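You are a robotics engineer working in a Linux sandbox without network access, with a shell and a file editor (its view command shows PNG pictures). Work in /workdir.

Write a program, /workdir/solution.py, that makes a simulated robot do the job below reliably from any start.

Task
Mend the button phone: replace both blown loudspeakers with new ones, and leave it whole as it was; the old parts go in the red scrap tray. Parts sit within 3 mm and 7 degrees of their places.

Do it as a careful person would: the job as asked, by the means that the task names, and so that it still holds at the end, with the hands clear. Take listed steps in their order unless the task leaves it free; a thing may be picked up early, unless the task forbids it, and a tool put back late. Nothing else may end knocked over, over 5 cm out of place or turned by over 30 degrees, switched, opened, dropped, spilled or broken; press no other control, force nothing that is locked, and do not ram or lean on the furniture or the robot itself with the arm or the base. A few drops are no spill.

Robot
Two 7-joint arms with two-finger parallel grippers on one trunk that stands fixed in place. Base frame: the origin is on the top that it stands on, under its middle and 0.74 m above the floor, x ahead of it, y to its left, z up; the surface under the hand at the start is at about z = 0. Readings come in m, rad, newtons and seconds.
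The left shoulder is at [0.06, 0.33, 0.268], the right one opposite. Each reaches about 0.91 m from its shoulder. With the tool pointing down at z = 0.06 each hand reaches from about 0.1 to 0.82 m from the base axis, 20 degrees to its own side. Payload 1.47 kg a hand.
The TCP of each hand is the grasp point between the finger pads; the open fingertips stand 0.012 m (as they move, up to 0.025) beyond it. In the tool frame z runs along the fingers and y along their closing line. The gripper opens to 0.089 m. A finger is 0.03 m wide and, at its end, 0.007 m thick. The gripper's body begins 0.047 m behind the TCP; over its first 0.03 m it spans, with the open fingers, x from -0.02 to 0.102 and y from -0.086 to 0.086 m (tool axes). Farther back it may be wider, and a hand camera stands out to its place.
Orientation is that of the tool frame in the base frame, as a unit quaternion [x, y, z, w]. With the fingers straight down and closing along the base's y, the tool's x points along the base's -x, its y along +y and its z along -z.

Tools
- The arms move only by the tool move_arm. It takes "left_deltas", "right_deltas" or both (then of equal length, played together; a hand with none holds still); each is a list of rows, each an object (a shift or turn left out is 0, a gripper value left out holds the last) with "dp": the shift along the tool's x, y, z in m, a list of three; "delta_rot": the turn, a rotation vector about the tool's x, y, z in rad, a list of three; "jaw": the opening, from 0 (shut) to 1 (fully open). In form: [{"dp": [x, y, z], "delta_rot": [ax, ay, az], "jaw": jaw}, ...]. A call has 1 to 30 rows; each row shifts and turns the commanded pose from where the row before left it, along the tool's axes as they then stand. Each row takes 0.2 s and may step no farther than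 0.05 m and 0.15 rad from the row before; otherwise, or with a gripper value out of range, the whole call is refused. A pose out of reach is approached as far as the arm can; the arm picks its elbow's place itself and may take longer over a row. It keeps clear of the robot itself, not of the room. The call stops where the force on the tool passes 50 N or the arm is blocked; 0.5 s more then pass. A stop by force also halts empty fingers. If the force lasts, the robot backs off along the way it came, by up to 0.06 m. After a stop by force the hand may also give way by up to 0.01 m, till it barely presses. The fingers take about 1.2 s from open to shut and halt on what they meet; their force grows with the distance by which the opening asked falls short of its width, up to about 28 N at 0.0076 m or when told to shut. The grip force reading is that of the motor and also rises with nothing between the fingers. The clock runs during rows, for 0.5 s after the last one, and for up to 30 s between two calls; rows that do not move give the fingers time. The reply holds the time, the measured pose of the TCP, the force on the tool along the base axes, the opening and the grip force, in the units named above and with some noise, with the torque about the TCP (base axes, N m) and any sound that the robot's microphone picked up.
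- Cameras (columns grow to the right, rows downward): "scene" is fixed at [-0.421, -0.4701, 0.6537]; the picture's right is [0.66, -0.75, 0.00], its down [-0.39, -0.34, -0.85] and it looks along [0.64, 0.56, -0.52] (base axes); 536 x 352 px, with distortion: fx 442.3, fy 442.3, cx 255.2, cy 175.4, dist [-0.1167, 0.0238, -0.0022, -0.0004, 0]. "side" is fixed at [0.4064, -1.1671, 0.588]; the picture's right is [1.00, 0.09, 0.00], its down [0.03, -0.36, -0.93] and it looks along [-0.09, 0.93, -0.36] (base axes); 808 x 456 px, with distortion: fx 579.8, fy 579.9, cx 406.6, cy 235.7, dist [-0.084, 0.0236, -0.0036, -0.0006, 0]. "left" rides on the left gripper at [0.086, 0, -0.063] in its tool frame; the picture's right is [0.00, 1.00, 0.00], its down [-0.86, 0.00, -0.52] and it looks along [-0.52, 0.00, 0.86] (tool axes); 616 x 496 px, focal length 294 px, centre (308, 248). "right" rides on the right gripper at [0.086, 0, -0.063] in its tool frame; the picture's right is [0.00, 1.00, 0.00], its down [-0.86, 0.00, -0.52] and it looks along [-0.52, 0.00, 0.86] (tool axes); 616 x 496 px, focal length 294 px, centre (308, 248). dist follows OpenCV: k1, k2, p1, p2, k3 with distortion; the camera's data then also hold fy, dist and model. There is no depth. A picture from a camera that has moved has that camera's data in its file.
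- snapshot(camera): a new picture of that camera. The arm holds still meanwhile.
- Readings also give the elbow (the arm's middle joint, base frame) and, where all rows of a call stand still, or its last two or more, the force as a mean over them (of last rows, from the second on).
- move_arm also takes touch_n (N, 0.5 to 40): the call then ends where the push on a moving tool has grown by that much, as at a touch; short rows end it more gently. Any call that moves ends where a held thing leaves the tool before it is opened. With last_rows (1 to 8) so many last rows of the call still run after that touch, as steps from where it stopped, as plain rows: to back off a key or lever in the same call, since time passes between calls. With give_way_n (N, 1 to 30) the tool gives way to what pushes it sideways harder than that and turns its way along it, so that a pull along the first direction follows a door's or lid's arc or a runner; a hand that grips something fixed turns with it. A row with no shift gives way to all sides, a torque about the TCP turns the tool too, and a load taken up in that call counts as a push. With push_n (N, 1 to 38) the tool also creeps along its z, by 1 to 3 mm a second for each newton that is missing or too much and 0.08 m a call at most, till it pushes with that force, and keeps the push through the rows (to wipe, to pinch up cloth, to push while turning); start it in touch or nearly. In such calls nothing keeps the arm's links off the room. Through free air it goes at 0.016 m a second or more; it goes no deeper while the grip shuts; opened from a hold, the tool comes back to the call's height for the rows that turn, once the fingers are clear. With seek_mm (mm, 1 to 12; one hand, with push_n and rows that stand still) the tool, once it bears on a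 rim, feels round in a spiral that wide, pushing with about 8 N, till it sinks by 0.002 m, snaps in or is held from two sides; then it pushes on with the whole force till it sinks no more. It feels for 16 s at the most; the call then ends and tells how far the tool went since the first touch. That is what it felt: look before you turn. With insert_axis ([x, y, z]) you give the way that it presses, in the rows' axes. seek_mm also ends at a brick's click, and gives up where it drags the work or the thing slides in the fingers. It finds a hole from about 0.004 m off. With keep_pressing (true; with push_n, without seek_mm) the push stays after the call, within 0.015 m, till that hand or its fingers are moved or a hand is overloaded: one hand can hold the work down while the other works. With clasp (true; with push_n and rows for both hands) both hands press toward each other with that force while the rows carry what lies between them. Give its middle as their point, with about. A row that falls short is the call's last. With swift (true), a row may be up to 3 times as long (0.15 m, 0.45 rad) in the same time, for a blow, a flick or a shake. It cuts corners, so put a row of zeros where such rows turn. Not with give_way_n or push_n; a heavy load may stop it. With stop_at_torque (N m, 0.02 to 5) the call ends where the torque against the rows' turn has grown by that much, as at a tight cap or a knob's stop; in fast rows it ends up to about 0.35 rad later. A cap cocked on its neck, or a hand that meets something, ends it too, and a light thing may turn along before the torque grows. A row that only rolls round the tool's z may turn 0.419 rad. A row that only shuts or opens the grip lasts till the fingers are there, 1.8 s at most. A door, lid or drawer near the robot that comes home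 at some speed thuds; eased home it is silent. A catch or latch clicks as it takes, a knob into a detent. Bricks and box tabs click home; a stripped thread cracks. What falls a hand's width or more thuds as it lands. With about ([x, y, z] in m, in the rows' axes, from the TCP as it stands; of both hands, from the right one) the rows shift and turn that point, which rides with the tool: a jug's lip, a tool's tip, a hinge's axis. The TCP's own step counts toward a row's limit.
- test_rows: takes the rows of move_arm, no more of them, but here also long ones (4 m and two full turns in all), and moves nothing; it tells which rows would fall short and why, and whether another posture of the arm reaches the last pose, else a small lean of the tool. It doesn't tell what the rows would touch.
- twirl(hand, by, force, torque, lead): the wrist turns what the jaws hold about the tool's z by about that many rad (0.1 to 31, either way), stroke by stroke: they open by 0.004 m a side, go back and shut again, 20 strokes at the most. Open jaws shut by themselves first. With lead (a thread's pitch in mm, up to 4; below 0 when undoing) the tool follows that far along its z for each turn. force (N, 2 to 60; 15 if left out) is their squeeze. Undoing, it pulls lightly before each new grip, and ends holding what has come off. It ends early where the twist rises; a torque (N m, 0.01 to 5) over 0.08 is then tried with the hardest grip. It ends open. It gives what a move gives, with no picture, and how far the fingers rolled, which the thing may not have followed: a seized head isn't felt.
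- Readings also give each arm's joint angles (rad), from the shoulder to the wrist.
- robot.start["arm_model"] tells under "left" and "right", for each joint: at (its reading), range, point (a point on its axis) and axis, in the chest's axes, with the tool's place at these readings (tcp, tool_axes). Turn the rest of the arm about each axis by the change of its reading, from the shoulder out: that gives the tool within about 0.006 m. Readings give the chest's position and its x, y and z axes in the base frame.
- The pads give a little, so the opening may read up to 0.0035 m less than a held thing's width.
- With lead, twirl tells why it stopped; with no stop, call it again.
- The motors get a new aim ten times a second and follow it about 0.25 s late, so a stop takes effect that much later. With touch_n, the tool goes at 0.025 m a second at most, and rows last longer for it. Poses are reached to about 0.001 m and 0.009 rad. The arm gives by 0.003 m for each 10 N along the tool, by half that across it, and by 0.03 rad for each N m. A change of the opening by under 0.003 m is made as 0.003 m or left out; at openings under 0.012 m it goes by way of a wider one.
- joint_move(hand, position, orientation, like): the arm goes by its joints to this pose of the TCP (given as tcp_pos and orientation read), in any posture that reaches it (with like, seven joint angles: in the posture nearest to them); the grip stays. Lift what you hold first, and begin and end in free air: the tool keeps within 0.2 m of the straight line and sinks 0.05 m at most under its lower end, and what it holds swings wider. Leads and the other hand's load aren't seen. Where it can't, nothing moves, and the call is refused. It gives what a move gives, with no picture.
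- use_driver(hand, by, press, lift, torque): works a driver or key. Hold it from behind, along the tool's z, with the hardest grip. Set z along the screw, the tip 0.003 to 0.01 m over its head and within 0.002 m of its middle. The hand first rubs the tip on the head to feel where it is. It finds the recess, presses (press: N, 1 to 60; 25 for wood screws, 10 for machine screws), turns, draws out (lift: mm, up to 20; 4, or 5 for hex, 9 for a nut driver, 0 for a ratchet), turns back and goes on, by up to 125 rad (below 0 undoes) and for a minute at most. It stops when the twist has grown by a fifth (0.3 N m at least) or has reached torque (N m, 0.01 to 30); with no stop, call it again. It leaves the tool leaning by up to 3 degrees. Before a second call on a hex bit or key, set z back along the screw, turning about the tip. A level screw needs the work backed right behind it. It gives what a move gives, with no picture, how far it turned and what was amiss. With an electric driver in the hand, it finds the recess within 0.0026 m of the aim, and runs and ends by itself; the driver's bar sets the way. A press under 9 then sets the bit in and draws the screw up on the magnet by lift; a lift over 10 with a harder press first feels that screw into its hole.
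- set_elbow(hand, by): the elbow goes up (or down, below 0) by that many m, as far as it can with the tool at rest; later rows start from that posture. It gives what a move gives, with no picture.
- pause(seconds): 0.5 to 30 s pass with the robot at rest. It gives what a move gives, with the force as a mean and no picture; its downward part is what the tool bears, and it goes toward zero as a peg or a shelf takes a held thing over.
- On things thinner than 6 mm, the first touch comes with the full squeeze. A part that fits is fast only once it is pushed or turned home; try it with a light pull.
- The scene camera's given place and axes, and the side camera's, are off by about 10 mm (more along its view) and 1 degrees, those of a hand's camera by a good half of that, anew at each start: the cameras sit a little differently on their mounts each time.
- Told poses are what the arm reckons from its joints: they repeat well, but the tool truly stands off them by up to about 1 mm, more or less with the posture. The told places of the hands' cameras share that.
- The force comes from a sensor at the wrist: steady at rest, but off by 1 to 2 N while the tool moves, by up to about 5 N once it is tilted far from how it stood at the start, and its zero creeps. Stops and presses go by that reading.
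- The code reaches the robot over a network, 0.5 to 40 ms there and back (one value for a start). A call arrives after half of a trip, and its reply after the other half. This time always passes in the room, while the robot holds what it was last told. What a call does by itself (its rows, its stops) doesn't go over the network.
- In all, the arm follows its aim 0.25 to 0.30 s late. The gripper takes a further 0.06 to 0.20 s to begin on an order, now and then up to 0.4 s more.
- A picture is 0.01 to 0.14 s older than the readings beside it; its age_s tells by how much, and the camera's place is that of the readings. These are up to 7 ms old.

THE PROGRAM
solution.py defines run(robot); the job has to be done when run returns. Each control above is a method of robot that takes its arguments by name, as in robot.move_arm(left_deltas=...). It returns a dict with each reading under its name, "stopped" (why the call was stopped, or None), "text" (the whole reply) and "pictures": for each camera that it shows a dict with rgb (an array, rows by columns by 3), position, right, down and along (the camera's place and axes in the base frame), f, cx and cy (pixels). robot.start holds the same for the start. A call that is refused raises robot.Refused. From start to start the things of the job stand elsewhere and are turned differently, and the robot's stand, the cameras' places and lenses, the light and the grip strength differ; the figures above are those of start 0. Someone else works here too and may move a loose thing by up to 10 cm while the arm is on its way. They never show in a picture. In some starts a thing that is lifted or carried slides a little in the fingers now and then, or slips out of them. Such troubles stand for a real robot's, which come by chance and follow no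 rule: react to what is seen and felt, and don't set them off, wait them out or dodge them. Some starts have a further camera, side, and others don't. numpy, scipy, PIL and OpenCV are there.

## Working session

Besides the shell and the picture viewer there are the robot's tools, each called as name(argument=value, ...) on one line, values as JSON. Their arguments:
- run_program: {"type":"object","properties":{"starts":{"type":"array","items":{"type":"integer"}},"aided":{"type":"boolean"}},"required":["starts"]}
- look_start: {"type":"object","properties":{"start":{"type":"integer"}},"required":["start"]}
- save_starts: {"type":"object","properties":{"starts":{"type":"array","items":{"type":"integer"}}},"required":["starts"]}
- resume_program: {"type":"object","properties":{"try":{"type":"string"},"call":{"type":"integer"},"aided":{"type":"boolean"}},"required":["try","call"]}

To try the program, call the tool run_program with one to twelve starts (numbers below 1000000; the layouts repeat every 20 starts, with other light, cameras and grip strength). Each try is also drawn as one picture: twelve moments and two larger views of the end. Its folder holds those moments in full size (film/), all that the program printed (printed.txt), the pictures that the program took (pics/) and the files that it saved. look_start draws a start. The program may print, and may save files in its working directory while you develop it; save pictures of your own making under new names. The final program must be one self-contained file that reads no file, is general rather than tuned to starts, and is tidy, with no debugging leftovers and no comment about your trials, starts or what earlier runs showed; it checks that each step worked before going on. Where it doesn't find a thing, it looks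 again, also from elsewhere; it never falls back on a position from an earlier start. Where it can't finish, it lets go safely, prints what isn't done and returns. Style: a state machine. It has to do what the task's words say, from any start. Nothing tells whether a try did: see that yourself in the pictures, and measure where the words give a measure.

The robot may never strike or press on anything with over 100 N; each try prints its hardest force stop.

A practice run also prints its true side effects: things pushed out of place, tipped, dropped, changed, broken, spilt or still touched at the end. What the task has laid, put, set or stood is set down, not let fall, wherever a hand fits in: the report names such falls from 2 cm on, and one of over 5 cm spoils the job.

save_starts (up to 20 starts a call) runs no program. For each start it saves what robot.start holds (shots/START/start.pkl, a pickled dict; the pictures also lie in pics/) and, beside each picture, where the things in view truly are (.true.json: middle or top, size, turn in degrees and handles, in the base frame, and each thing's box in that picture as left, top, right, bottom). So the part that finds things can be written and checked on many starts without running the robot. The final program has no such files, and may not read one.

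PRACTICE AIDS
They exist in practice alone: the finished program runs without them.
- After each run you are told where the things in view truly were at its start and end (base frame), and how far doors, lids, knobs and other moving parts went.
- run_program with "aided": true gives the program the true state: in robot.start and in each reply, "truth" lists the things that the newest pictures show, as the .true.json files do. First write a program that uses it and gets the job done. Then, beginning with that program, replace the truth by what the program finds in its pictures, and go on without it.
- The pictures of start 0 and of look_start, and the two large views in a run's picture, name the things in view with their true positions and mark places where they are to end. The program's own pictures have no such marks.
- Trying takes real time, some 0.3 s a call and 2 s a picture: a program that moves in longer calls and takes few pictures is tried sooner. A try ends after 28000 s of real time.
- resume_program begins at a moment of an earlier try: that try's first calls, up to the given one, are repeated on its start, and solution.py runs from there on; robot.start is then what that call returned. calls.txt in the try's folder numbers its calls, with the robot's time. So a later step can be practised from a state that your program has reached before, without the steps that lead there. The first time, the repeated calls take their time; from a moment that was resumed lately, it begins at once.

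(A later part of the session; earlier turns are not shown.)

run_program(starts=[33,36,23,30,38,25,46,48,21], aided=true)

```text
start 33: the program ran to its end; ended at 285 s after 232 calls; force stops 0; side effects: none; picture: runs/026_start33/film.png
truly, at the start (base frame, m): new loudspeaker middle [0.391, -0.107, 0.005], turned 121.0 degrees; new loudspeaker middle [0.308, 0.01, 0.005], turned 41.0 degrees; button phone body middle [0.225, 0.11, 0.024], turned -90.0 degrees; green back cover middle [0.225, 0.11, 0.038], turned -90.0 degrees; red scrap tray top [0.225, -0.275, 0.004], turned -90.0 degrees; button phone leaflet middle [0.501, 0.225, 0.133], turned -79.0 degrees; spares board middle [0.225, -0.11, 0.004], turned -90.0 degrees; red scrap tray middle [0.225, -0.275, 0.013], turned -90.0 degrees
truly, at the end (base frame, m): new loudspeaker middle [0.225, 0.06, 0.033], turned 87.0 degrees; new loudspeaker middle [0.225, 0.159, 0.033], turned 39.0 degrees; button phone body middle [0.225, 0.11, 0.024], turned -90.0 degrees; green back cover middle [0.225, 0.11, 0.038], turned -90.0 degrees; blown loudspeaker middle [0.232, -0.304, 0.009], turned -91.0 degrees; blown loudspeaker middle [0.236, -0.254, 0.009], turned -83.0 degrees; red scrap tray top [0.225, -0.275, 0.004], turned -90.0 degrees; spares board middle [0.225, -0.11, 0.004], turned -90.0 degrees; button phone leaflet middle [0.501, 0.225, 0.133], turned -79.0 degrees; mug middle [0.64, -0.51, 0.048], turned 50.0 degrees
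real 1168s; done 10; []

start 36: the program ran to its end; ended at 168 s after 146 calls; force stops 0; side effects: none; picture: runs/026_start36/film.png
truly, at the start (base frame, m): new loudspeaker middle [0.333, 0.015, 0.01], turned -157.0 degrees; new loudspeaker middle [0.353, -0.153, 0.005], turned 105.0 degrees; button phone body middle [0.175, 0.16, 0.024], turned -90.0 degrees; green back cover middle [0.175, 0.16, 0.038], turned -90.0 degrees; red scrap tray top [0.175, -0.225, 0.004], turned -90.0 degrees; button phone leaflet middle [0.426, 0.297, 0.133], turned -89.0 degrees; spares board middle [0.286, -0.017, 0.004], turned -60.0 degrees
truly, at the end (base frame, m): new loudspeaker middle [0.333, 0.015, 0.01], turned -157.0 degrees; thick phone battery middle [0.085, 0.118, 0.006], turned 179.0 degrees; button phone body middle [0.175, 0.16, 0.024], turned -90.0 degrees; green back cover middle [0.161, -0.046, 0.008], turned -90.0 degrees; blown loudspeaker middle [0.413, -0.111, 0.005], turned -76.0 degrees; blown loudspeaker middle [0.203, -0.208, 0.009], turned -90.0 degrees; red scrap tray top [0.181, -0.224, 0.004], turned -91.0 degrees; spares board middle [0.286, -0.017, 0.004], turned -60.0 degrees; mug middle [0.59, -0.46, 0.048], turned 50.0 degrees; red scrap tray middle [0.181, -0.224, 0.013], turned -91.0 degrees
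real 622s; done 5; ['trouble: the left hand did not arrive (out of reach)', 'trouble: the left hand did not arrive (out of reach)', 'trouble: the left hand did not arrive (out of reach)', 'trouble: the left hand did not arrive (out of reach)', 'trouble: the left hand did not arrive (out of reach)', 'trouble: the left hand did not arrive (out of reach)', 'trouble: the left hand did not arrive (out of reach)', 'trouble: the left hand did not arrive (out of reach)', 'NOT DONE: scrap the blown loudspeaker', 'NOT DONE: fit the new loudspeaker', 'NOT DONE: fit the new loudspeaker', 'NOT DONE: fit the inner cover']

start 23: the program ran to its end; ended at 406 s after 308 calls; force stops 0; side effects: none; picture: runs/026_start23/film.png
truly, at the start (base frame, m): new loudspeaker middle [0.119, -0.209, 0.005], turned 42.0 degrees; new loudspeaker middle [0.332, -0.394, 0.005], turned -124.0 degrees; button phone body middle [0.223, -0.117, 0.024], turned -45.0 degrees; green back cover middle [0.223, -0.117, 0.038], turned -45.0 degrees; red scrap tray top [0.495, -0.389, 0.004], turned -45.0 degrees; button phone leaflet middle [0.413, -0.024, 0.133], turned -42.0 degrees; spares board middle [0.378, -0.272, 0.004], turned -45.0 degrees; red scrap tray middle [0.495, -0.389, 0.013], turned -45.0 degrees
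truly, at the end (base frame, m): new loudspeaker middle [0.258, -0.152, 0.033], turned -170.0 degrees; new loudspeaker middle [0.188, -0.081, 0.033], turned 101.0 degrees; button phone body middle [0.223, -0.117, 0.024], turned -45.0 degrees; green back cover middle [0.223, -0.117, 0.038], turned -45.0 degrees; blown loudspeaker middle [0.476, -0.378, 0.009], turned 136.0 degrees; blown loudspeaker middle [0.514, -0.364, 0.009], turned 46.0 degrees; red scrap tray top [0.495, -0.389, 0.004], turned -45.0 degrees; button phone leaflet middle [0.413, -0.024, 0.133], turned -42.0 degrees; spares board middle [0.378, -0.272, 0.004], turned -45.0 degrees
real 1673s; done 12; ['trouble: the new loudspeaker sits badly between the fingers', 'trouble: the battery sits badly between the fingers']

start 30: the program ran to its end; ended at 289 s after 231 calls; force stops 0; side effects: none; picture: runs/026_start30/film.png
truly, at the start (base frame, m): new loudspeaker middle [0.186, 0.137, 0.005], turned -75.0 degrees; new loudspeaker middle [0.151, 0.094, 0.005], turned 78.0 degrees; button phone body middle [0.275, 0.16, 0.024], turned -90.0 degrees; green back cover middle [0.275, 0.16, 0.038], turned -90.0 degrees; red scrap tray top [0.275, -0.225, 0.004], turned -90.0 degrees; button phone leaflet middle [0.511, 0.062, 0.133], turned -97.0 degrees; spares board middle [0.275, -0.06, 0.004], turned -90.0 degrees; red scrap tray middle [0.275, -0.225, 0.013], turned -90.0 degrees
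truly, at the end (base frame, m): new loudspeaker middle [0.275, 0.111, 0.033], turned -161.0 degrees; new loudspeaker middle [0.275, 0.208, 0.033], turned 97.0 degrees; button phone body middle [0.275, 0.16, 0.024], turned -90.0 degrees; green back cover middle [0.275, 0.16, 0.038], turned -90.0 degrees; blown loudspeaker middle [0.282, -0.247, 0.009], turned -90.0 degrees; blown loudspeaker middle [0.281, -0.204, 0.009], turned -90.0 degrees; red scrap tray top [0.275, -0.225, 0.004], turned -90.0 degrees; button phone leaflet middle [0.511, 0.062, 0.133], turned -97.0 degrees; spares board middle [0.275, -0.06, 0.004], turned -90.0 degrees
real 1099s; done 10; []

start 38: the program ran to its end; ended at 284 s after 234 calls; force stops 0; side effects: none; picture: runs/026_start38/film.png
truly, at the start (base frame, m): new loudspeaker middle [0.212, -0.064, 0.013], turned -59.0 degrees; new loudspeaker middle [0.047, 0.096, 0.005], turned 79.0 degrees; button phone body middle [0.225, 0.16, 0.024], turned -90.0 degrees; green back cover middle [0.225, 0.16, 0.038], turned -90.0 degrees; red scrap tray top [0.225, -0.225, 0.004], turned -90.0 degrees; button phone leaflet middle [0.547, 0.143, 0.133], turned -104.0 degrees; spares board middle [0.247, -0.045, 0.004], turned -78.0 degrees; red scrap tray middle [0.225, -0.225, 0.013], turned -90.0 degrees
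truly, at the end (base frame, m): new loudspeaker middle [0.225, 0.111, 0.033], turned -71.0 degrees; new loudspeaker middle [0.225, 0.209, 0.033], turned -54.0 degrees; button phone body middle [0.225, 0.16, 0.024], turned -90.0 degrees; green back cover middle [0.225, 0.16, 0.038], turned -90.0 degrees; blown loudspeaker middle [0.23, -0.248, 0.009], turned -90.0 degrees; blown loudspeaker middle [0.221, -0.204, 0.009], turned -90.0 degrees; red scrap tray top [0.225, -0.225, 0.004], turned -90.0 degrees; spares board middle [0.247, -0.045, 0.004], turned -78.0 degrees; button phone leaflet middle [0.547, 0.143, 0.133], turned -104.0 degrees; mug middle [0.64, -0.46, 0.048], turned 50.0 degrees
real 1109s; done 10; []

start 25: the program ran to its end; ended at 334 s after 272 calls; force stops 0; side effects: none; picture: runs/026_start25/film.png
truly, at the start (base frame, m): new loudspeaker middle [0.403, 0.01, 0.011], turned -7.0 degrees; new loudspeaker middle [0.294, -0.106, 0.013], turned -173.0 degrees; button phone body middle [0.275, 0.16, 0.024], turned -90.0 degrees; green back cover middle [0.275, 0.16, 0.038], turned -90.0 degrees; red scrap tray top [0.275, -0.225, 0.004], turned -90.0 degrees; spares board middle [0.348, -0.052, 0.004], turned -105.0 degrees; button phone leaflet middle [0.644, 0.233, 0.133], turned -91.0 degrees; red scrap tray middle [0.275, -0.225, 0.013], turned -90.0 degrees
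truly, at the end (base frame, m): new loudspeaker middle [0.276, 0.111, 0.033], turned -132.0 degrees; new loudspeaker middle [0.276, 0.209, 0.033], turned 165.0 degrees; button phone body middle [0.275, 0.16, 0.024], turned -90.0 degrees; green back cover middle [0.275, 0.16, 0.038], turned -90.0 degrees; blown loudspeaker middle [0.284, -0.255, 0.009], turned -90.0 degrees; blown loudspeaker middle [0.282, -0.204, 0.009], turned -90.0 degrees; red scrap tray top [0.275, -0.225, 0.004], turned -90.0 degrees; spares board middle [0.348, -0.052, 0.004], turned -105.0 degrees; button phone leaflet middle [0.644, 0.233, 0.133], turned -91.0 degrees
real 1372s; done 11; ['trouble: the new loudspeaker sits badly between the fingers']

start 46: the program ran to its end; ended at 1188 s after 476 calls; force stops 0; side effects: none; picture: runs/026_start46/film.png
truly, at the start (base frame, m): new loudspeaker middle [0.226, 0.001, 0.009], turned 69.0 degrees; new loudspeaker middle [0.39, 0.193, 0.005], turned -27.0 degrees; button phone body middle [0.275, 0.16, 0.024], turned -90.0 degrees; green back cover middle [0.275, 0.16, 0.038], turned -90.0 degrees; red scrap tray top [0.275, -0.225, 0.004], turned -90.0 degrees; button phone leaflet middle [0.563, 0.054, 0.133], turned -97.0 degrees; red scrap tray middle [0.275, -0.225, 0.013], turned -90.0 degrees; spares board middle [0.161, -0.053, 0.004], turned -117.0 degrees
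truly, at the end (base frame, m): new loudspeaker middle [0.235, 0.04, 0.005], turned 17.0 degrees; new loudspeaker middle [0.275, 0.111, 0.033], turned 38.0 degrees; thick phone battery middle [0.385, 0.107, 0.006], turned -90.0 degrees; button phone body middle [0.275, 0.16, 0.024], turned -90.0 degrees; grey inner cover middle [0.381, 0.29, 0.007], turned -90.0 degrees; green back cover middle [0.165, 0.139, 0.008], turned -90.0 degrees; blown loudspeaker middle [0.281, -0.249, 0.009], turned -90.0 degrees; blown loudspeaker middle [0.278, -0.202, 0.009], turned -82.0 degrees; red scrap tray top [0.275, -0.225, 0.004], turned -90.0 degrees; button phone leaflet middle [0.563, 0.054, 0.133], turned -97.0 degrees
real 4090s; done 6; ['trouble: the left hand did not arrive (stopped in row 1 (left hand): the held thing left t', 'trouble: the fingers missed the new loudspeaker', 'trouble: the fingers missed the new loudspeaker', 'trouble: the left hand did not arrive (stopped in row 5 (left hand): the held thing left t', 'trouble: the new loudspeaker is not where it seemed to be', 'trouble: the new loudspeaker is not where it seemed to be', 'trouble: the new loudspeaker is not to be seen', 'trouble: the new loudspeaker is not to be seen', 'trouble: the new loudspeaker is not to be seen', 'trouble: the new loudspeaker is not to be seen', 'NOT DONE: fit the new loudspeaker', 'NOT DONE: fit the inner cover']

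start 48: the program ran to its end; ended at 319 s after 259 calls; force stops 0; side effects: none; picture: runs/026_start48/film.png
truly, at the start (base frame, m): new loudspeaker middle [0.175, 0.051, 0.013], turned -42.0 degrees; new loudspeaker middle [0.117, -0.017, 0.01], turned 176.0 degrees; button phone body middle [0.275, 0.16, 0.024], turned -90.0 degrees; green back cover middle [0.275, 0.16, 0.038], turned -90.0 degrees; red scrap tray top [0.275, -0.225, 0.004], turned -90.0 degrees; button phone leaflet middle [0.597, 0.113, 0.133], turned -88.0 degrees; spares board middle [0.185, -0.014, 0.004], turned -53.0 degrees; red scrap tray middle [0.275, -0.225, 0.013], turned -90.0 degrees
truly, at the end (base frame, m): new loudspeaker middle [0.275, 0.111, 0.033], turned 14.0 degrees; new loudspeaker middle [0.275, 0.208, 0.033], turned -146.0 degrees; button phone body middle [0.275, 0.16, 0.024], turned -90.0 degrees; green back cover middle [0.275, 0.16, 0.038], turned -90.0 degrees; blown loudspeaker middle [0.28, -0.25, 0.009], turned -89.0 degrees; blown loudspeaker middle [0.271, -0.203, 0.009], turned -90.0 degrees; red scrap tray top [0.275, -0.225, 0.004], turned -90.0 degrees; spares board middle [0.185, -0.014, 0.004], turned -53.0 degrees; button phone leaflet middle [0.597, 0.113, 0.133], turned -88.0 degrees
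real 1261s; done 11; ['trouble: the new loudspeaker sits badly between the fingers']

start 21: the program ran to its end; ended at 287 s after 238 calls; force stops 0; side effects: none; picture: runs/026_start21/film.png
truly, at the start (base frame, m): new loudspeaker middle [0.368, 0.085, 0.005], turned 137.0 degrees; new loudspeaker middle [0.327, -0.031, 0.013], turned 176.0 degrees; button phone body middle [0.275, 0.16, 0.024], turned -90.0 degrees; green back cover middle [0.275, 0.16, 0.038], turned -90.0 degrees; red scrap tray top [0.275, -0.225, 0.004], turned -90.0 degrees; button phone leaflet middle [0.525, 0.102, 0.133], turned -94.0 degrees; spares board middle [0.273, -0.059, 0.004], turned -105.0 degrees; red scrap tray middle [0.275, -0.225, 0.013], turned -90.0 degrees
truly, at the end (base frame, m): new loudspeaker middle [0.275, 0.209, 0.033], turned -132.0 degrees; new loudspeaker middle [0.275, 0.111, 0.033], turned -140.0 degrees; button phone body middle [0.275, 0.16, 0.024], turned -90.0 degrees; green back cover middle [0.275, 0.16, 0.038], turned -90.0 degrees; blown loudspeaker middle [0.28, -0.252, 0.009], turned -90.0 degrees; blown loudspeaker middle [0.28, -0.204, 0.009], turned -90.0 degrees; red scrap tray top [0.275, -0.225, 0.004], turned -90.0 degrees; button phone leaflet middle [0.525, 0.102, 0.133], turned -94.0 degrees; spares board middle [0.273, -0.059, 0.004], turned -105.0 degrees
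real 1168s; done 10; []
```

```bash
cd /workdir; ls; wc -l src/*; cat sl.sh; cat mk.sh; cat ed.py
```

```text
crop.py
dev_hooks.py
dv.py
e1.py
e10.py
e11.py
e12.py
e13.py
e2.py
e3.py
e4.py
e5.py
e6.py
e7.py
e8.py
e9.py
ed.py
exp1.py
exp2.py
lib0.py
mk.sh
mont.py
old
pics
runs
shots
sl.sh
solution.py
src
start0
tmp
truth.py
  137 src/a_geom.py
  109 src/b_view.py
   88 src/c_fit.py
  230 src/d_models.py
  160 src/e_arm.py
   75 src/f_bench.py
  726 src/g_job.py
 1525 total
#!/bin/sh
# short log: sl.sh run from_pattern [lines]
sed -n "/$2/,\$p" runs/$1/log.txt | grep -v "touch_n" | sed -e 's/array(//g; s/loudspeaker//; s/  */ /g; s/\[ /[/g' | cut -c1-170 | head -${3:-80}
#!/bin/sh
cd /workdir
python - "$@" <<'P'
import glob,sys
s='\n\n'.join(open(f).read().rstrip('\n')+'\n' for f in sorted(glob.glob('src/[a-z]_*.py')))
for extra in sys.argv[1:]: s+=open(extra).read()
open('solution.py','w').write(s); compile(s,'solution.py','exec'); print(len(s.split('\n')),'lines')
P
def sub(f,a,b,n=1):
    f='/workdir/'+f; s=open(f).read(); assert s.count(a)>=1,(f,a); assert n==0 or s.count(a)==n,(f,a,s.count(a)); open(f,'w').write(s.replace(a,b))
def between(f,a,b,new):
    f='/workdir/'+f; s=open(f).read(); i=s.index(a); j=s.index(b,i) if b else len(s); open(f,'w').write(s[:i]+new+s[j:])
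A,B,C,D,E,F,G=('src/'+n for n in 'a_geom.py b_view.py c_fit.py d_models.py e_arm.py f_bench.py g_job.py'.split())
```

```bash
cd /workdir; cat src/g_job.py
```

```text
# ---------------------------------------------------------------- the job

ASIDE, SCRAP, HOME = "lay aside", "scrap", "fit"
HIGH, HOVER = 0.36, 0.105       # heights of the TCP: above the leaflet, above all parts
CARRY = 0.048                   # height of the underside of a carried part
CLOSED_TOP, TRAY_FLOOR = 0.0457, 0.004
GROUNDS = (0, 0.008, 0.016, 0.028, 0.042)   # bench, spares board, jig, circuit board, inner cover
LOOKOUTS = ((0.29, 0.18), (0.38, 0.05), (0.24, 0.02), (0.36, 0.32))     # on either side
LOOKOUT_HEIGHT = 0.45
PATIENCE = 7                    # troubles in one step before the job is given up
PRESSES = (24, 32, 40)          # forces with which a cover is pressed, one after the other
# A loudspeaker is gripped with this pitch of the tool, and this far off the middle of the fingers.
GRIP_STYLES = ((0, 0), (0, 0.008), (0, -0.008), (0.25, 0), (-0.25, 0))
FACE_DOWN_STYLES = ((-0.25, 0.006),)
TIPPING = 0.9                   # from below this tilt a loudspeaker falls onto its back
PITCH_RANGE = (-0.4, 1.15)      # of the tool, within which the hand stays clear of the bench
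# Offsets at which a part is offered to its place, the smallest first.
PROBES = 0.0008 * np.array(sorted(
    [(0, 0)] + [(x, y) for x in range(-3, 4) for y in range(-2, 3) if x * x + 2 * y * y < 10],
    key=lambda offset: np.hypot(offset[0], 1.2 * offset[1])))
FINGERPRINTS = np.vstack([rectangle((-0.017, 0.017), span, 0.002)
                          for span in ((0.016, 0.029), (-0.029, -0.016))])
DETOURS = [flat(0, 0, 0, bearing)[:3, 0] * distance
           for distance in (0.04, 0.08) for bearing in np.radians(np.arange(0, 360, 45))]


@dataclass(frozen=True)
class Kind:
    """How a kind of part is gripped and fitted."""
    model: Model
    sunk: float             # its top in the phone, below the top of the closed phone
    bite: float             # how far the fingertips reach below its top
    rim: float              # how much too high it may stand when it misses its place
    slack: float            # how much too high it may stand when it has found its place
    handles: tuple = (0,)   # where along its length it can be gripped, the best first
    catch: float = None     # where it is pressed to snap in, below its top


COVER = Kind(BACK_COVER, sunk=0.0, bite=0.011, rim=0.011, slack=0.003,
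             handles=(0, 0.035, -0.035), catch=0.0)
INNER = Kind(INNER_COVER, sunk=0.0036, bite=0.0085, rim=0.01, slack=0.0028,
             handles=(SEAT, -SEAT), catch=0.011)
CELL = Kind(BATTERY, sunk=0.0038, bite=0.007, rim=0.011, slack=0.0013, handles=(0, 0.015, -0.015))
NEW = Kind(NEW_SPEAKER, sunk=0.0077, bite=0.0058, rim=0.0031, slack=0.0011)
BLOWN = replace(NEW, model=BLOWN_SPEAKER)


@dataclass(eq=False)
class Part:
    name: str
    kind: Kind
    home: np.ndarray        # its place in the phone
    pose: np.ndarray        # where it was last seen or put

    @property
    def model(self):
        return self.kind.model

    @property
    def at_home(self):
        return gap(self.pose, self.home)[0] < 0.004


@dataclass
class Step:
    goal: str
    part: Part
    arm: Arm
    troubles: int = 0
    failed: list = field(default_factory=list)      # grips that came to nothing


class Job:
    """The state machine.  Each state is a method that returns the next state."""

    def __init__(self, robot):
        self.robot = robot
        self.arms = [Arm(robot, "left"), Arm(robot, "right")]
        self.main = self.arm = None     # the arm that works on the phone; the one now at work
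        self.phone = self.tray = self.bench = None
        self.parts, self.steps, self.troubles = [], [], 0
        self.in_hand = None             # pose of the held part in the tool frame
        self.tried = []                 # places at which the hand has set something down, or tried to
        self.view = None

    def run(self):
        state = self.survey
        while state:
            try:
                state = state()
            except (Trouble, self.robot.Refused) as trouble:
                print(f"trouble: {trouble}")
                state = self.after_trouble()

    @property
    def step(self):
        return self.steps[0]

    @property
    def part(self):
        return self.step.part

    # ------------------------------------------------------------ states

    def survey(self):
        """Finds the phone, the tray and the new loudspeakers from above."""
        self.arm, views, speakers = None, [], []
        for arm in self.arms:
            arm.move(at_height(arm.aim, HIGH))
        for arm in sorted(self.arms, key=lambda arm: arm.sign * arm.aim[1, 3]):
            self.go_to_lookout(arm, LOOKOUTS[0])
        for lookout in LOOKOUTS:
            for arm in self.arms:
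                if lookout != LOOKOUTS[0]:
                    self.take_over(arm)
                    self.go_to_lookout(arm, lookout)
                for view in arm.looks_past_fingers():
                    views.append(view)
                    if self.phone is None:
                        self.phone = first(BACK_COVER.find(view, view.camera, 0.45, [CLOSED_TOP]))
                    if self.tray is None:
                        self.tray = first(TRAY.find(view, view.camera, 0.45, [TRAY.height / 2]))
                    if len(speakers) < 2:
                        speakers = list(distinct(speakers + spare_speakers(view), 0.035))
            if self.phone is not None and self.tray is not None and len(speakers) >= 2:
                self.main = self.arms[0] if self.phone[1, 3] > 0 else self.arms[1]
                return partial(self.plan, views, speakers[:2])
        raise Trouble("the phone, the tray or a new loudspeaker is not to be seen")

    def plan(self, views, speakers):
        """Measures the phone, maps the bench, and lists the steps."""
        self.take_over(self.main)
        self.phone = self.calibrate(at_height(self.phone, CLOSED_TOP))
        self.bench = Bench(views, self.phone)

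        def part(name, kind, along=0.0, pose=None):
            home = self.phone @ frame((along, 0, -kind.sunk))
            return Part(name, kind, home, home if pose is None else pose)

        layers = [part("back cover", COVER), part("battery", CELL), part("inner cover", INNER)]
        blown = [part("blown loudspeaker", BLOWN, along) for along in (SEAT, -SEAT)]
        new = [part("new loudspeaker", NEW, along, pose)
               for along, pose in zip((SEAT, -SEAT), speakers)]
        self.parts = layers + blown + new
        self.steps = [Step(goal, part, self.main)
                      for goal, parts in ((ASIDE, layers), (SCRAP, blown), (HOME, new + layers[::-1]))
                      for part in parts]
        return self.locate

    def locate(self):
        """Looks at the part from close above, and seeks it if it has gone."""
        part = self.part
        self.take_over(self.step.arm)
        if not self.arm.calibrated:
            self.calibrate(self.parts[0].pose)
        for _ in range(6):
            above = first(pose for pose in self.grips() if self.can_grip(pose))
            if above is None:
                return self.change_hands
            expected = part.pose
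            self.step.failed.append(above)
            self.hover(expected, heading_and_lean(above))
            seen = self.recognise(part, self.view)
            if seen is None:
                part.pose = self.seek(part)
                continue
            self.step.failed.pop()
            part.pose = seen
            if self.step.goal == SCRAP and lies_in_tray(self.view, seen):
                return self.next_step
            if apart(seen, expected) < 0.025 and seen[:3, 2] @ expected[:3, 2] > 0.95:
                return self.grip
        raise Trouble(f"the {part.name} is not where it seemed to be")

    def change_hands(self):
        """Leaves a part that this arm cannot reach to the other one."""
        step = self.step
        if step.arm is not self.main:
            self.steps.pop(0)
            raise Trouble(f"neither hand reaches the {step.part.name}")
        self.steps.insert(0, Step(ASIDE, step.part, self.other(step.arm)))
        return self.locate

    def grip(self):
        """Takes the part and lifts it."""
        part, arm = self.part, self.arm
        grip = first(pose for pose in self.grips(self.view) if self.can_grip(pose))
        if grip is None:
            return self.change_hands
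        self.step.failed.append(grip)
        arm.move(at_height(grip, max(HOVER, grip[2, 3] + 0.03)),
                 shifted(grip, (part.kind.bite + 0.014) * UP), opening=part.model.width + 0.012)
        if arm.feel(grip, force=4, step=0.003):
            least_bite = -0.002 if part.kind is BLOWN or tilt_of(part.pose) > 0.2 else 0.0015
            if part.kind.bite - (arm.pose[2, 3] - grip[2, 3]) < least_bite:
                raise Trouble(f"the fingers met something beside the {part.name}")
            arm.move(shifted(arm.aim, 0.001 * UP))
        arm.set_opening(0)
        if not self.fingers_on(part):
            arm.set_opening(part.model.width + 0.012)
            raise Trouble(f"the fingers missed the {part.name}")
        self.step.failed.pop()
        self.in_hand = self.centred(part, inverse(arm.pose) @ part.pose)
        arm.move(shifted(arm.aim, 0.016 * UP), step=0.004)
        self.lift()
        return self.deliver

    def deliver(self):
        return {ASIDE: self.lay_aside, SCRAP: self.scrap, HOME: self.insert}[self.step.goal]

    def lay_aside(self):
        place = first(pose for pose in self.free_places() if self.can_put(pose))
        if place is None:
            raise Trouble(f"there is no room for the {self.part.name}")
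        self.carry(place)
        self.look_at_grip()
        self.set_down(place)
        return self.next_step

    def scrap(self):
        """Sets the part down in the tray, and sees that it lies there."""
        for _ in range(4):
            place = first(pose for pose in self.tray_places() if self.can_put(pose))
            if place is None:
                self.step.arm = self.other(self.arm)
                self.steps.insert(0, Step(ASIDE, self.part, self.arm))
                return self.lay_aside
            self.carry(place)
            shift = self.find_tray()
            if np.linalg.norm(shift) < 0.02:
                break
        else:
            raise Trouble("the tray is not where it seemed to be")
        place = shifted(place, shift)
        self.carry(place)
        self.set_down(place)
        if not lies_in_tray(self.arm.look(), place):
            raise Trouble(f"the {self.part.name} does not lie in the tray")
        return self.next_step

    def insert(self):
        """Lowers the part into its place by feel, and lets go."""
        part, arm = self.part, self.arm
        home = self.turned_for_reach(part.home) if part.model.round else part.home
        self.check_squareness()
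        self.carry(home)
        for count, offset in enumerate(PROBES):
            if count % 6 == 0:
                self.look_at_grip()
                self.check_squareness()
                if part.model.round:
                    self.feel_depth(home)
            target = home @ frame((*offset, 0)) @ inverse(self.in_hand)
            clear = shifted(target, (part.kind.rim + 0.002) * UP)
            arm.move(clear, step=0.01)
            met = arm.feel(shifted(target, -0.004 * UP))
            self.check_grip()
            if met and (arm.pose @ self.in_hand)[2, 3] - home[2, 3] < part.kind.slack:
                part.pose = part.home
                self.let_go()
                return self.inspect if part.kind.catch is None else self.press
            arm.move(clear, step=0.01)
        raise Trouble(f"the {part.name} does not go into its place")

    def press(self):
        """Presses a cover in its middle with the fingertips till it snaps in."""
        part, arm = self.part, self.arm
        if not self.lies_at_home(part.kind.slack):
            raise Trouble(f"the {part.name} lies askew on the phone")
        down = hand_pose(part.home[:3, 3], heading_and_lean(arm.aim)[0])
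        down = shifted(down, (fingertip(0.02) - part.kind.catch) * UP)
        arm.move(shifted(down, 0.03 * UP), shifted(down, 0.007 * UP), opening=0.02, rest=3)
        for force in PRESSES:
            arm.feel(shifted(down, -0.02 * UP), force, step=0.0008)
            snapped = arm.heard("snap")
            if snapped:
                break
        with suppress(Trouble):     # the relief of the fingers can be mistaken for a slip
            arm.move(shifted(down, 0.02 * UP), step=0.01)
        return self.inspect if snapped else partial(self.inspect, slack=0.0006)

    def inspect(self, slack=0.0015):
        if not self.lies_at_home(slack):
            raise Trouble(f"the {self.part.name} is not home")
        return self.next_step

    def next_step(self):
        step = self.steps.pop(0)
        print(f"done: {step.goal} the {step.part.name}")
        return self.locate if self.steps else self.withdraw

    def after_trouble(self):
        counter = self.step if self.steps else self
        counter.troubles += 1
        if counter.troubles > PATIENCE:
            return self.give_up
        return self.recover if self.steps else self.survey

    def recover(self):
        """Takes the step up again; a part that would not go in is first laid down to be gripped anew."""
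        if self.in_hand is not None:
            self.part.pose = self.arm.pose @ self.in_hand
            if self.fingers_on(self.part):
                self.lift()
                if self.step.goal == HOME:
                    self.steps.insert(0, Step(ASIDE, self.part, self.arm))
                return self.deliver
            self.in_hand = None
            self.part.pose = self.fallen(self.part.pose)
        self.rise()
        return self.locate

    def give_up(self):
        """Tells what is left, and sets down what is held."""
        for step in self.steps:
            print(f"NOT DONE: {step.goal} the {step.part.name}")
        if not self.steps:
            print("NOT DONE: the phone was not opened")
        if self.in_hand is not None:
            with suppress(Trouble, self.robot.Refused):
                self.arm.feel(self.raised(self.arm.aim, -0.005), step=0.002)
            with suppress(Trouble, self.robot.Refused):
                self.let_go()
        return self.withdraw

    def withdraw(self):
        with suppress(Trouble, self.robot.Refused):
            if self.arm:
                self.arm.move(at_height(self.arm.aim, max(self.arm.aim[2, 3], 0.25)))
        return None

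    # ------------------------------------------------------------ moving about

    def other(self, arm):
        return self.arms[arm is self.arms[0]]

    def go_to_lookout(self, arm, lookout):
        if arm.aim[2, 3] < HIGH - 0.01:
            arm.move(at_height(arm.aim, HIGH))
        arm.swing(overlook(lookout[0], arm.sign * lookout[1], LOOKOUT_HEIGHT))

    def take_over(self, arm):
< truncated lines 343-443 >
...rips
        bite = kind.bite - part.model.height / 2 + 0.0025 * np.sin(tilt_of(part.pose))
        spot = part.model.middle(part.pose) - bite * UP
        headings = np.arctan2(*part.pose[1::-1, 2]) + np.radians(np.arange(0, 360, 15))
        styles = FACE_DOWN_STYLES if tilt_of(part.pose) > 2.2 else GRIP_STYLES
        grips = [hand_pose(spot + 0.005 * abs(pitch) * UP, heading, (0, pitch, 0))
                 @ back @ frame((offset, 0, 0))
                 for pitch, offset in styles for heading in headings]
        grips = [grip for grip in grips if abs(arm.twist(grip)) < WRIST_RANGE]
        return self.varied(sorted(grips, key=lambda grip: self.awkwardness(grip, view)))

    def awkwardness(self, grip, view):
        """How badly this grip on a loudspeaker suits the arm, the things around it and its tilt."""
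        part, arm = self.part, self.arm
        middle, tips = part.model.middle(part.pose), apply(grip, (0, 0, fingertip(part.model.width)))
        outward = (tips[:2] - arm.shoulder) @ (grip[:2, 3] - tips[:2]) > 0
        cost = 0.15 * abs(arm.twist(grip) - arm.twist(arm.aim)) + (4 if outward else 8) * lean_of(grip)
        cost += 60 * np.linalg.norm(tips[:2] - middle[:2])
        cost += (max(0.02 - self.bench.room_for_hand(grip), 0) / 0.04) ** 2
        cost += 10 * self.comes_down_on_things(grip)
        cost += 2 * sum(gap(grip, failed)[1] < 0.4 for failed in self.step.failed)
        cost += 20 * max(righting(inverse(grip) @ part.pose)[1] - TIPPING, 0)
        if np.sin(tilt_of(part.pose)) > 0.2:
            toward_camera, toward_finger = grip[:3, :2].T @ part.pose[:3, 2]
            cost += 6 * abs(toward_finger) - (2 * toward_camera if view is None else 0)
        elif view is not None:
            ground = flat(*tips[:2], middle[2] - part.model.height / 2, heading_and_lean(grip)[0])
            cost += 6 * (1 - view.shows(is_bare, apply(ground, FINGERPRINTS)).mean())
        return cost

    @staticmethod
    def varied(poses):
        """The first few poses that differ well from each other."""
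        kept = []
        for pose in poses:
            if all(gap(pose, other)[1] > 0.6 or abs(pose[2, 0] - other[2, 0]) > 0.1 for other in kept):
                kept.append(pose)
        return kept[:16]

    def can_grip(self, grip):
        return self.bench.room_for_hand(grip) > -0.06 and self.arm.reaches(*self.route(grip))

    def can_put(self, place):
        target = self.holding_pose(place)
        return self.arm.reaches(*self.route(self.raised(target, CARRY)), target)

    def turned_for_reach(self, place):
        """Of a place and its half turn, the one that twists the wrist less."""
        return min((place, place @ flat(0, 0, 0, np.pi)),
                   key=lambda pose: abs(self.arm.twist(self.holding_pose(pose))))

    def free_places(self):
        """Places on the bare bench for the held part, the handiest first."""
        model, bench = self.part.model, self.bench
        taken = np.zeros(bench.SHAPE, bool)
        for pose, thing in [(self.tray, TRAY)] + [(part.pose, part.model) for part in self.parts
                                                  if part is not self.part]:
            taken |= within(pose, thing.size, bench.points, 0.02 if thing.round else 0.01)
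        rated, handle = [], self.handle()
        for turn in np.pi / 4 * np.arange(-2, 3):
            yaw = yaw_of(self.phone) + turn
            points = bench.bare_places(model, handle, yaw, taken)
            hand = apply(flat(0, 0, 0, yaw), (handle, 0, 0)) + points
            fair = bench.room_at(hand) > 0.09
            for arm in self.arms:
                distance = np.linalg.norm(hand[:, :2] - arm.shoulder, axis=1)
                fair &= (distance > 0.215) & ((distance < 0.65) | (arm not in (self.arm, self.main)))
            cost = np.linalg.norm(points[:, :2] - self.phone[:2, 3], axis=1) + 0.06 * abs(turn)
            for tried in self.tried:
                cost += 0.1 * (np.linalg.norm(points[:, :2] - tried[:2, 3], axis=1) < 0.05)
            rated += [(c, *point[:2], yaw) for c, point in zip(cost[fair], points[fair])]
        places = (flat(x, y, model.height, yaw) for _, x, y, yaw in sorted(rated))
        if model.round:
            places = map(self.turned_for_reach, places)
        places = (place for place in places if self.hand_fits(self.holding_pose(place)))
        return sorted(islice(distinct(places, 0.04), 16),
                      key=lambda place: not self.is_clear([self.holding_pose(place)]))

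    def hand_fits(self, tool):
        return self.bench.room_for_hand(tool) > 0 and not self.comes_down_on_things(tool)

    def comes_down_on_things(self, tool):
        """Whether a leaning hand, or the wrist behind it, would meet the phone or the tray."""
        points, margin = apply(tool, HAND), 0.1 * np.sin(lean_of(tool)) ** 2
        return any(within(pose, size, points[points[:, 2] < top + margin], margin / 2).any()
                   for pose, size, top in ((self.phone, JIG, CLOSED_TOP),
                                           (self.tray, TRAY.size, TRAY.height)))

    def tray_places(self):
        """Places on the tray's floor for the held loudspeaker, the handiest first."""
        floor = at_height(self.tray, TRAY_FLOOR + self.part.model.height)
        others = [part.pose for part in self.parts if part.kind is BLOWN and part is not self.part]
        places = [floor @ frame((x, y, 0)) for y in (0, 0.012, -0.012) for x in (0.022, -0.022)]
        places = [place for place in places if all(apart(place, other) > 0.036 for other in others)]
        places.sort(key=lambda place: sum(apart(place, tried) < 0.01 for tried in self.tried))
        return [self.turned_for_reach(place @ flat(0, 0, 0, turn))
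                for turn in (0, np.pi / 2) for place in places]

    # ------------------------------------------------------------ looking and feeling

    def calibrate(self, cover):
        """Measures how the camera sits on the hand by views of the back cover; returns its pose."""
        arm, views, poses = self.arm, [], []
        heading = min((yaw_of(cover), yaw_of(cover) + np.pi),
                      key=lambda heading: abs(wrap(heading - arm.azimuth(cover))))
        for along, roll, pitch in ((0, 0, 0), (0, 1.1, 0), (0, -1.1, 0), (0, 0, 0.45),
                                   (0.03, 0, 0), (-0.03, 0, 0)):
            target = hand_pose(cover[:3, 3], heading + roll, (0, pitch, 0)) @ frame((along, 0, -0.075))
            if abs(arm.twist(target)) > WRIST_RANGE or not arm.reaches(*self.route(target)):
                continue
            arm.move(*self.route(target), opening=FULL_OPENING, rest=1)
            view = arm.look()
            near = [flat(0, 0, 0, yaw_of(cover) + turn) for turn in (-0.07, 0, 0.07)]
            heights = [cover[2, 3] + 0.007 * step for step in range(-2, 3)]
            pose = first(BACK_COVER.find(view, cover, 0.05, heights, near))
            if pose is not None:
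                views.append(view)
                poses.append(pose)
                cover = flat(*pose[:2, 3], cover[2, 3], yaw_of(pose))
        if len(views) < 4:
            raise Trouble("the back cover could not be seen from enough sides")
        arm.calibrated = True
        return levelled(fit_mount(BACK_COVER, cover, views, poses))

    def recognise(self, part, view, span=0.13):
        """The part's pose if the view shows it within span of where it was, or None."""
        if part.kind is BLOWN and part.at_home and not self.step.troubles:
            return part.home
        model, from_afar = part.model, view.camera[2, 3] > 0.25
        tops = [ground + model.height for ground in GROUNDS]
        found = [] if part.kind is BLOWN else model.confirm(view, [part.pose])
        found = found or model.find(view, part.pose, span, tops[::3] if from_afar else tops)
        if part.kind is BLOWN:
            found = [view.along_sight(pose, self.fallen(view.along_sight(pose, tops[3]))[2, 3])
                     for pose in found]
        elif part.kind is NEW:
            found = [view.settled(pose, tops) for pose in found
                     if not from_afar or amid_bench(view, pose) or self.over_jig(pose)]
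            if self.step.troubles:
                tumbled = [pose for pose in TUMBLED_SPEAKER.find(view, part.pose, span)
                           if not self.over_jig(pose)]      # whose bolts look alike
                found = list(distinct(tumbled + found, 0.015))
        twins = [other.pose for other in self.parts if other.kind is part.kind and other is not part]
        found = [pose for pose in found if self.bench.room_at(pose[None, :3, 3]) > 0
                 and all(apart(pose, twin) > 0.015 for twin in twins)]
        return min(found, key=lambda pose: apart(pose, part.pose), default=None)

    def over_jig(self, pose):
        return within(self.phone, JIG, pose[:3, 3])

    def fallen(self, pose):
        """Where the part would lie if it fell straight down from this pose."""
        on_phone = within(self.phone, BACK_COVER.size, pose[:3, 3])
        return at_height(levelled(pose), GROUNDS[3 if on_phone else 0] + self.part.model.height)

    def overviews(self):
        """Yields views from above: first from over the hand's place, then from the lookouts."""
        arm = self.arm
        for height in (0.2, 0.33):
            above = at_height(arm.aim, height)
            if arm.reaches(above):
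                arm.move(above, rest=1)
                yield arm.look()
        for x, y in LOOKOUTS:
            for side in (1, -1):
                with suppress(self.robot.Refused):
                    self.go_to_lookout(arm, (x, side * min(y, 0.15)))
                    yield arm.look()

    def seek(self, part):
        for view in self.overviews():
            pose = self.recognise(part, view, 0.25 if part.kind is BLOWN else 0.6)
            if pose is not None:
                return pose
        raise Trouble(f"the {part.name} is not to be seen")

    def find_tray(self):
        """Looks where the tray stands now; returns how it has shifted, with what lies in it."""
        for view in chain([self.arm.look()], self.overviews()):
            pose = first(TRAY.find(view, self.tray, 0.15))
            if pose is not None:
                shift = (pose - self.tray)[:3, 3]
                for part in self.parts:
                    if apart(part.pose, self.tray) < TRAY.width / 2 and np.linalg.norm(shift) > 0.02:
                        part.pose = shifted(part.pose, shift)
                self.tray = pose
                return shift
        raise Trouble("the tray is not to be seen")

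    def lies_at_home(self, slack):
        """Looks whether the part lies in its place, at most slack too high at any point."""
        part = self.part
        self.hover(part.home, (heading_and_lean(self.arm.aim)[0], (0, 0, 0)))
        pose = first(part.model.confirm(self.view, [part.home]))
        if pose is None:
            return False
        if part.model.round:
            pose = self.view.settled(pose, [part.home[2, 3]])
        part.pose, off = pose, inverse(part.home) @ pose
        rise = off[2, 3] + max(tilt_of(off) - 0.01, 0) * part.model.length
        return np.linalg.norm(off[:2, 3]) < 0.0015 and rise < slack

    def fingers_on(self, part):
        thinnest = part.model.height if part.kind is BLOWN else part.model.width
        return thinnest - 0.004 < self.arm.opening < part.model.width + 0.004

    def check_grip(self):
        if not self.fingers_on(self.part):
            raise Trouble(f"the {self.part.name} has slipped out")

    def check_squareness(self):
        if lean_of(self.in_hand) > 0.15 or self.depth_of_bite() < 0.003:
            raise Trouble(f"the {self.part.name} sits badly between the fingers")

    @staticmethod
    def centred(part, in_hand):
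        """The pose in the hand after the fingers have squared the part between them."""
        held = UPSIDE_DOWN @ in_hand
        pitch = np.arctan2(held[0, 2], held[2, 2])
        turn = 0 if part.model.round or held[0, 0] > 0 else np.pi
        return UPSIDE_DOWN @ frame((held[0, 3], 0, held[2, 3]), (0, pitch, 0)) @ flat(0, 0, 0, turn)

    def handle(self):
        """Where along its length the held part is gripped."""
        return apply(inverse(self.in_hand), (0, 0, fingertip(self.arm.opening)))[0]

    def depth_of_bite(self):
        return fingertip(self.arm.opening) - apply(self.in_hand, (self.handle(), 0, 0))[2]

    def feel_depth(self, home):
        """Sets the held loudspeaker on the ring around its seat, which tells how deep it hangs."""
        arm = self.arm
        target = home @ frame((0, 0.003, self.part.kind.rim)) @ inverse(self.in_hand)
        arm.move(shifted(target, 0.004 * UP), step=0.01)
        met = arm.feel(shifted(target, -0.006 * UP))
        self.check_grip()
        if not met:
            raise Trouble(f"the {self.part.name} does not meet the ring around its seat")
        sight = (self.in_hand - arm.mount)[:3, 3]
        self.in_hand = shifted(self.in_hand, sight * (arm.pose - target)[2, 3] / sight[2])
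        arm.move(shifted(arm.aim, 0.002 * UP))

    def look_at_grip(self):
        """Measures how the held part sits between the fingers."""
        if self.part.kind is BLOWN or lean_of(self.in_hand) > TIPPING:
            return
        model, view = self.part.model, self.arm.look()
        held = view.tool @ self.in_hand
        pose = first(model.confirm(view, [held], GRIPPED, shown=0.8))
        if pose is None:
            handle = frame((self.handle(), 0, 0))
            guesses = [held @ handle @ frame((x, 0, z), (0, pitch, 0)) @ inverse(handle)
                       for x in np.arange(-0.009, 0.01, 0.003) for z in (0, -0.003)
                       for pitch in (0, -0.15, 0.15)]
            pose = first(model.confirm(view, guesses, GRIPPED, shown=0.7))
        if pose is not None:
            self.in_hand = inverse(view.tool) @ pose


def righting(held):
    """How to pitch the tool so that a held loudspeaker tips toward its back; and the tilt then left."""
    tilt = np.arctan2(held[0, 2], -held[2, 2])
    if tilt < -2.2:
        tilt += 2 * np.pi
    pitch = np.clip(tilt - 0.7 * np.sign(tilt), *PITCH_RANGE) if abs(tilt) > TIPPING else 0
    return pitch, abs(tilt - pitch)


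def lies_in_tray(view, pose):
    """Whether the view shows something at this pose, with the tray's red around it."""
    within, around = (view.shows(is_red, apply(pose, circle(radius))).mean()
                      for radius in (0.004, 0.02))
    return within < 0.7 and around > 0.5


def spare_speakers(view):
    """The new loudspeakers that a view from high above shows on the bench or the spares board."""
    poses = NEW_SPEAKER.find(view, view.camera, 0.45, [NEW_SPEAKER.height])
    return [view.along_sight(pose, NEW_SPEAKER.height + GROUNDS[1] / 2)
            for pose in poses if amid_bench(view, pose)]


def run(robot):
    Job(robot).run()
```

```bash
cd /workdir; sed -n 340,446p src/g_job.py
```

```text
        arm.swing(overlook(lookout[0], arm.sign * lookout[1], LOOKOUT_HEIGHT))

    def take_over(self, arm):
        """Gives this arm the bench; the other one waits high up on its own side."""
        if arm is self.arm:
            return
        idle = self.other(arm)
        busy = [pose for pose in (self.phone, self.tray) if pose is not None]
        for azimuth, radius in ((0, 0.3), (0.3, 0.35), (0.6, 0.38)):
            azimuth *= idle.sign
            spot = idle.shoulder + radius * np.array([np.cos(azimuth), np.sin(azimuth)])
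            rest = hand_pose((*spot, HIGH), azimuth - idle.sign * 2.3)
            if all(apart(rest, pose) > 0.33 for pose in busy):
                break
        idle.move(at_height(idle.aim, HIGH))
        idle.swing(rest)
        self.arm = arm
        arm.move(at_height(arm.aim, HIGH))
        arm.swing(hand_pose((0.3, arm.sign * 0.08, HIGH), -arm.sign * np.pi / 2))

    def route(self, target):
        """The way to a pose: first up, then across, around or over tall things, then down."""
        height = max(self.arm.aim[2, 3], target[2, 3], HOVER if self.in_hand is None else 0)
        start, end = at_height(self.arm.aim, height), at_height(target, height)
        if self.bench is None or height >= HIGH - 0.01:
            return start, end, target
        straight = self.arm.path([end], 0.04, 0.4)[0]
        detours = ([shifted(straight[len(straight) // 2], shift), end] for shift in DETOURS)
        way = first(way for way in chain([[end]], detours) if self.is_clear(way))
        return start, *(way or [at_height(start, HIGH), at_height(end, HIGH)]), target

    def is_clear(self, way):
        """Whether the hand stays off tall things, or no closer to them than at the way's ends."""
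        room = [self.bench.room_for_hand(pose) for pose in self.arm.path(way, 0.03, 0.3)[0]]
        return min(room) > min(room[0], room[-1], 0) - 0.015

    def rise(self):
        self.arm.move(at_height(self.arm.aim, max(self.arm.aim[2, 3], HOVER)))

    def hover(self, pose, attitude):
        """Looks at a pose from close above, with this heading and lean of the tool."""
        above = hand_pose(pose[:3, 3], *attitude) @ frame((0, 0, -0.07))
        above = at_height(above, max(above[2, 3], 0.09))
        self.arm.move(*self.route(above), opening=0.07, rest=1)
        self.view = self.arm.look()

    def holding_pose(self, place):
        """The tool's pose at which the held part stands at this place, or will tip over there."""
        model, held = self.part.model, self.in_hand
        if model.round:
            tool = hand_pose((0, 0, 0), yaw_of(place), (0, righting(held)[0], 0))
            tool = shifted(tool, place[:3, 3] - model.middle(tool @ held))
        elif lean_of(held) > 0.15:
            tool = levelled(place) @ inverse(levelled(UPSIDE_DOWN @ held)) @ UPSIDE_DOWN
        else:
            tool = levelled(place) @ inverse(held)
        return self.raised(tool, place[2, 3] - model.height)

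    def raised(self, tool, height):
        """The tool's pose moved up or down till the held part and the fingers end at this height."""
        model, held = self.part.model, tool @ self.in_hand
        depth = (model.height * abs(held[2, 2]) + model.length * np.sin(tilt_of(held))) / 2
        corners = apply(tool, [(x, 0, fingertip(model.width)) for x in (-0.015, 0.015)])
        return shifted(tool, (height - min(model.middle(held)[2] - depth, *corners[:, 2])) * UP)

    def lift(self):
        self.arm.move(self.raised(self.arm.aim, CARRY), step=0.03, rest=1)
        self.check_grip()

    def carry(self, place):
        self.arm.move(*self.route(self.raised(self.holding_pose(place), CARRY)), step=0.03, rest=1)
        self.check_grip()

    def set_down(self, place):
        """Lowers the held part till it stands, and lets go."""
        arm, target = self.arm, self.holding_pose(place)
        self.tried.append(place)
        met = (arm.feel(shifted(target, 0.004 * UP), force=4, step=0.004)
               or arm.feel(shifted(target, -0.012 * UP)))
        self.check_grip()
        if not met or arm.pose[2, 3] - target[2, 3] > (0.01 if self.part.model.round else 0.005):
            raise Trouble(f"the {self.part.name} found no level ground to stand on")
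        self.part.pose = place
        self.let_go()

    def let_go(self):
        self.arm.move(shifted(self.arm.aim, 0.0005 * UP))
        self.arm.set_opening(min(self.arm.opening + 0.012, FULL_OPENING))
        self.in_hand = None
        self.rise()

    # ------------------------------------------------------------ choosing poses

    def grips(self, view=None):
        """Tool poses for gripping the part, the most promising first."""
        part, arm, kind = self.part, self.arm, self.part.kind
        back = frame((0, 0, -fingertip(part.model.width)))
        if part.at_home and tilt_of(part.pose) < 0.15 or not part.model.round:
            pose = part.pose if tilt_of(part.pose) > 0.05 else levelled(part.pose)
            grips = []
            for handle in np.roll(kind.handles, -len(self.step.failed)):
                grip = pose @ frame((handle, 0, -kind.bite)) @ UPSIDE_DOWN @ back
                grips += sorted((grip, grip @ flat(0, 0, 0, np.pi)), key=lambda p: abs(arm.twist(p)))
            return grips
        bite = kind.bite - part.model.height / 2 + 0.0025 * np.sin(tilt_of(part.pose))
        spot = part.model.middle(part.pose) - bite * UP
        headings = np.arctan2(*part.pose[1::-1, 2]) + np.radians(np.arange(0, 360, 15))
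```

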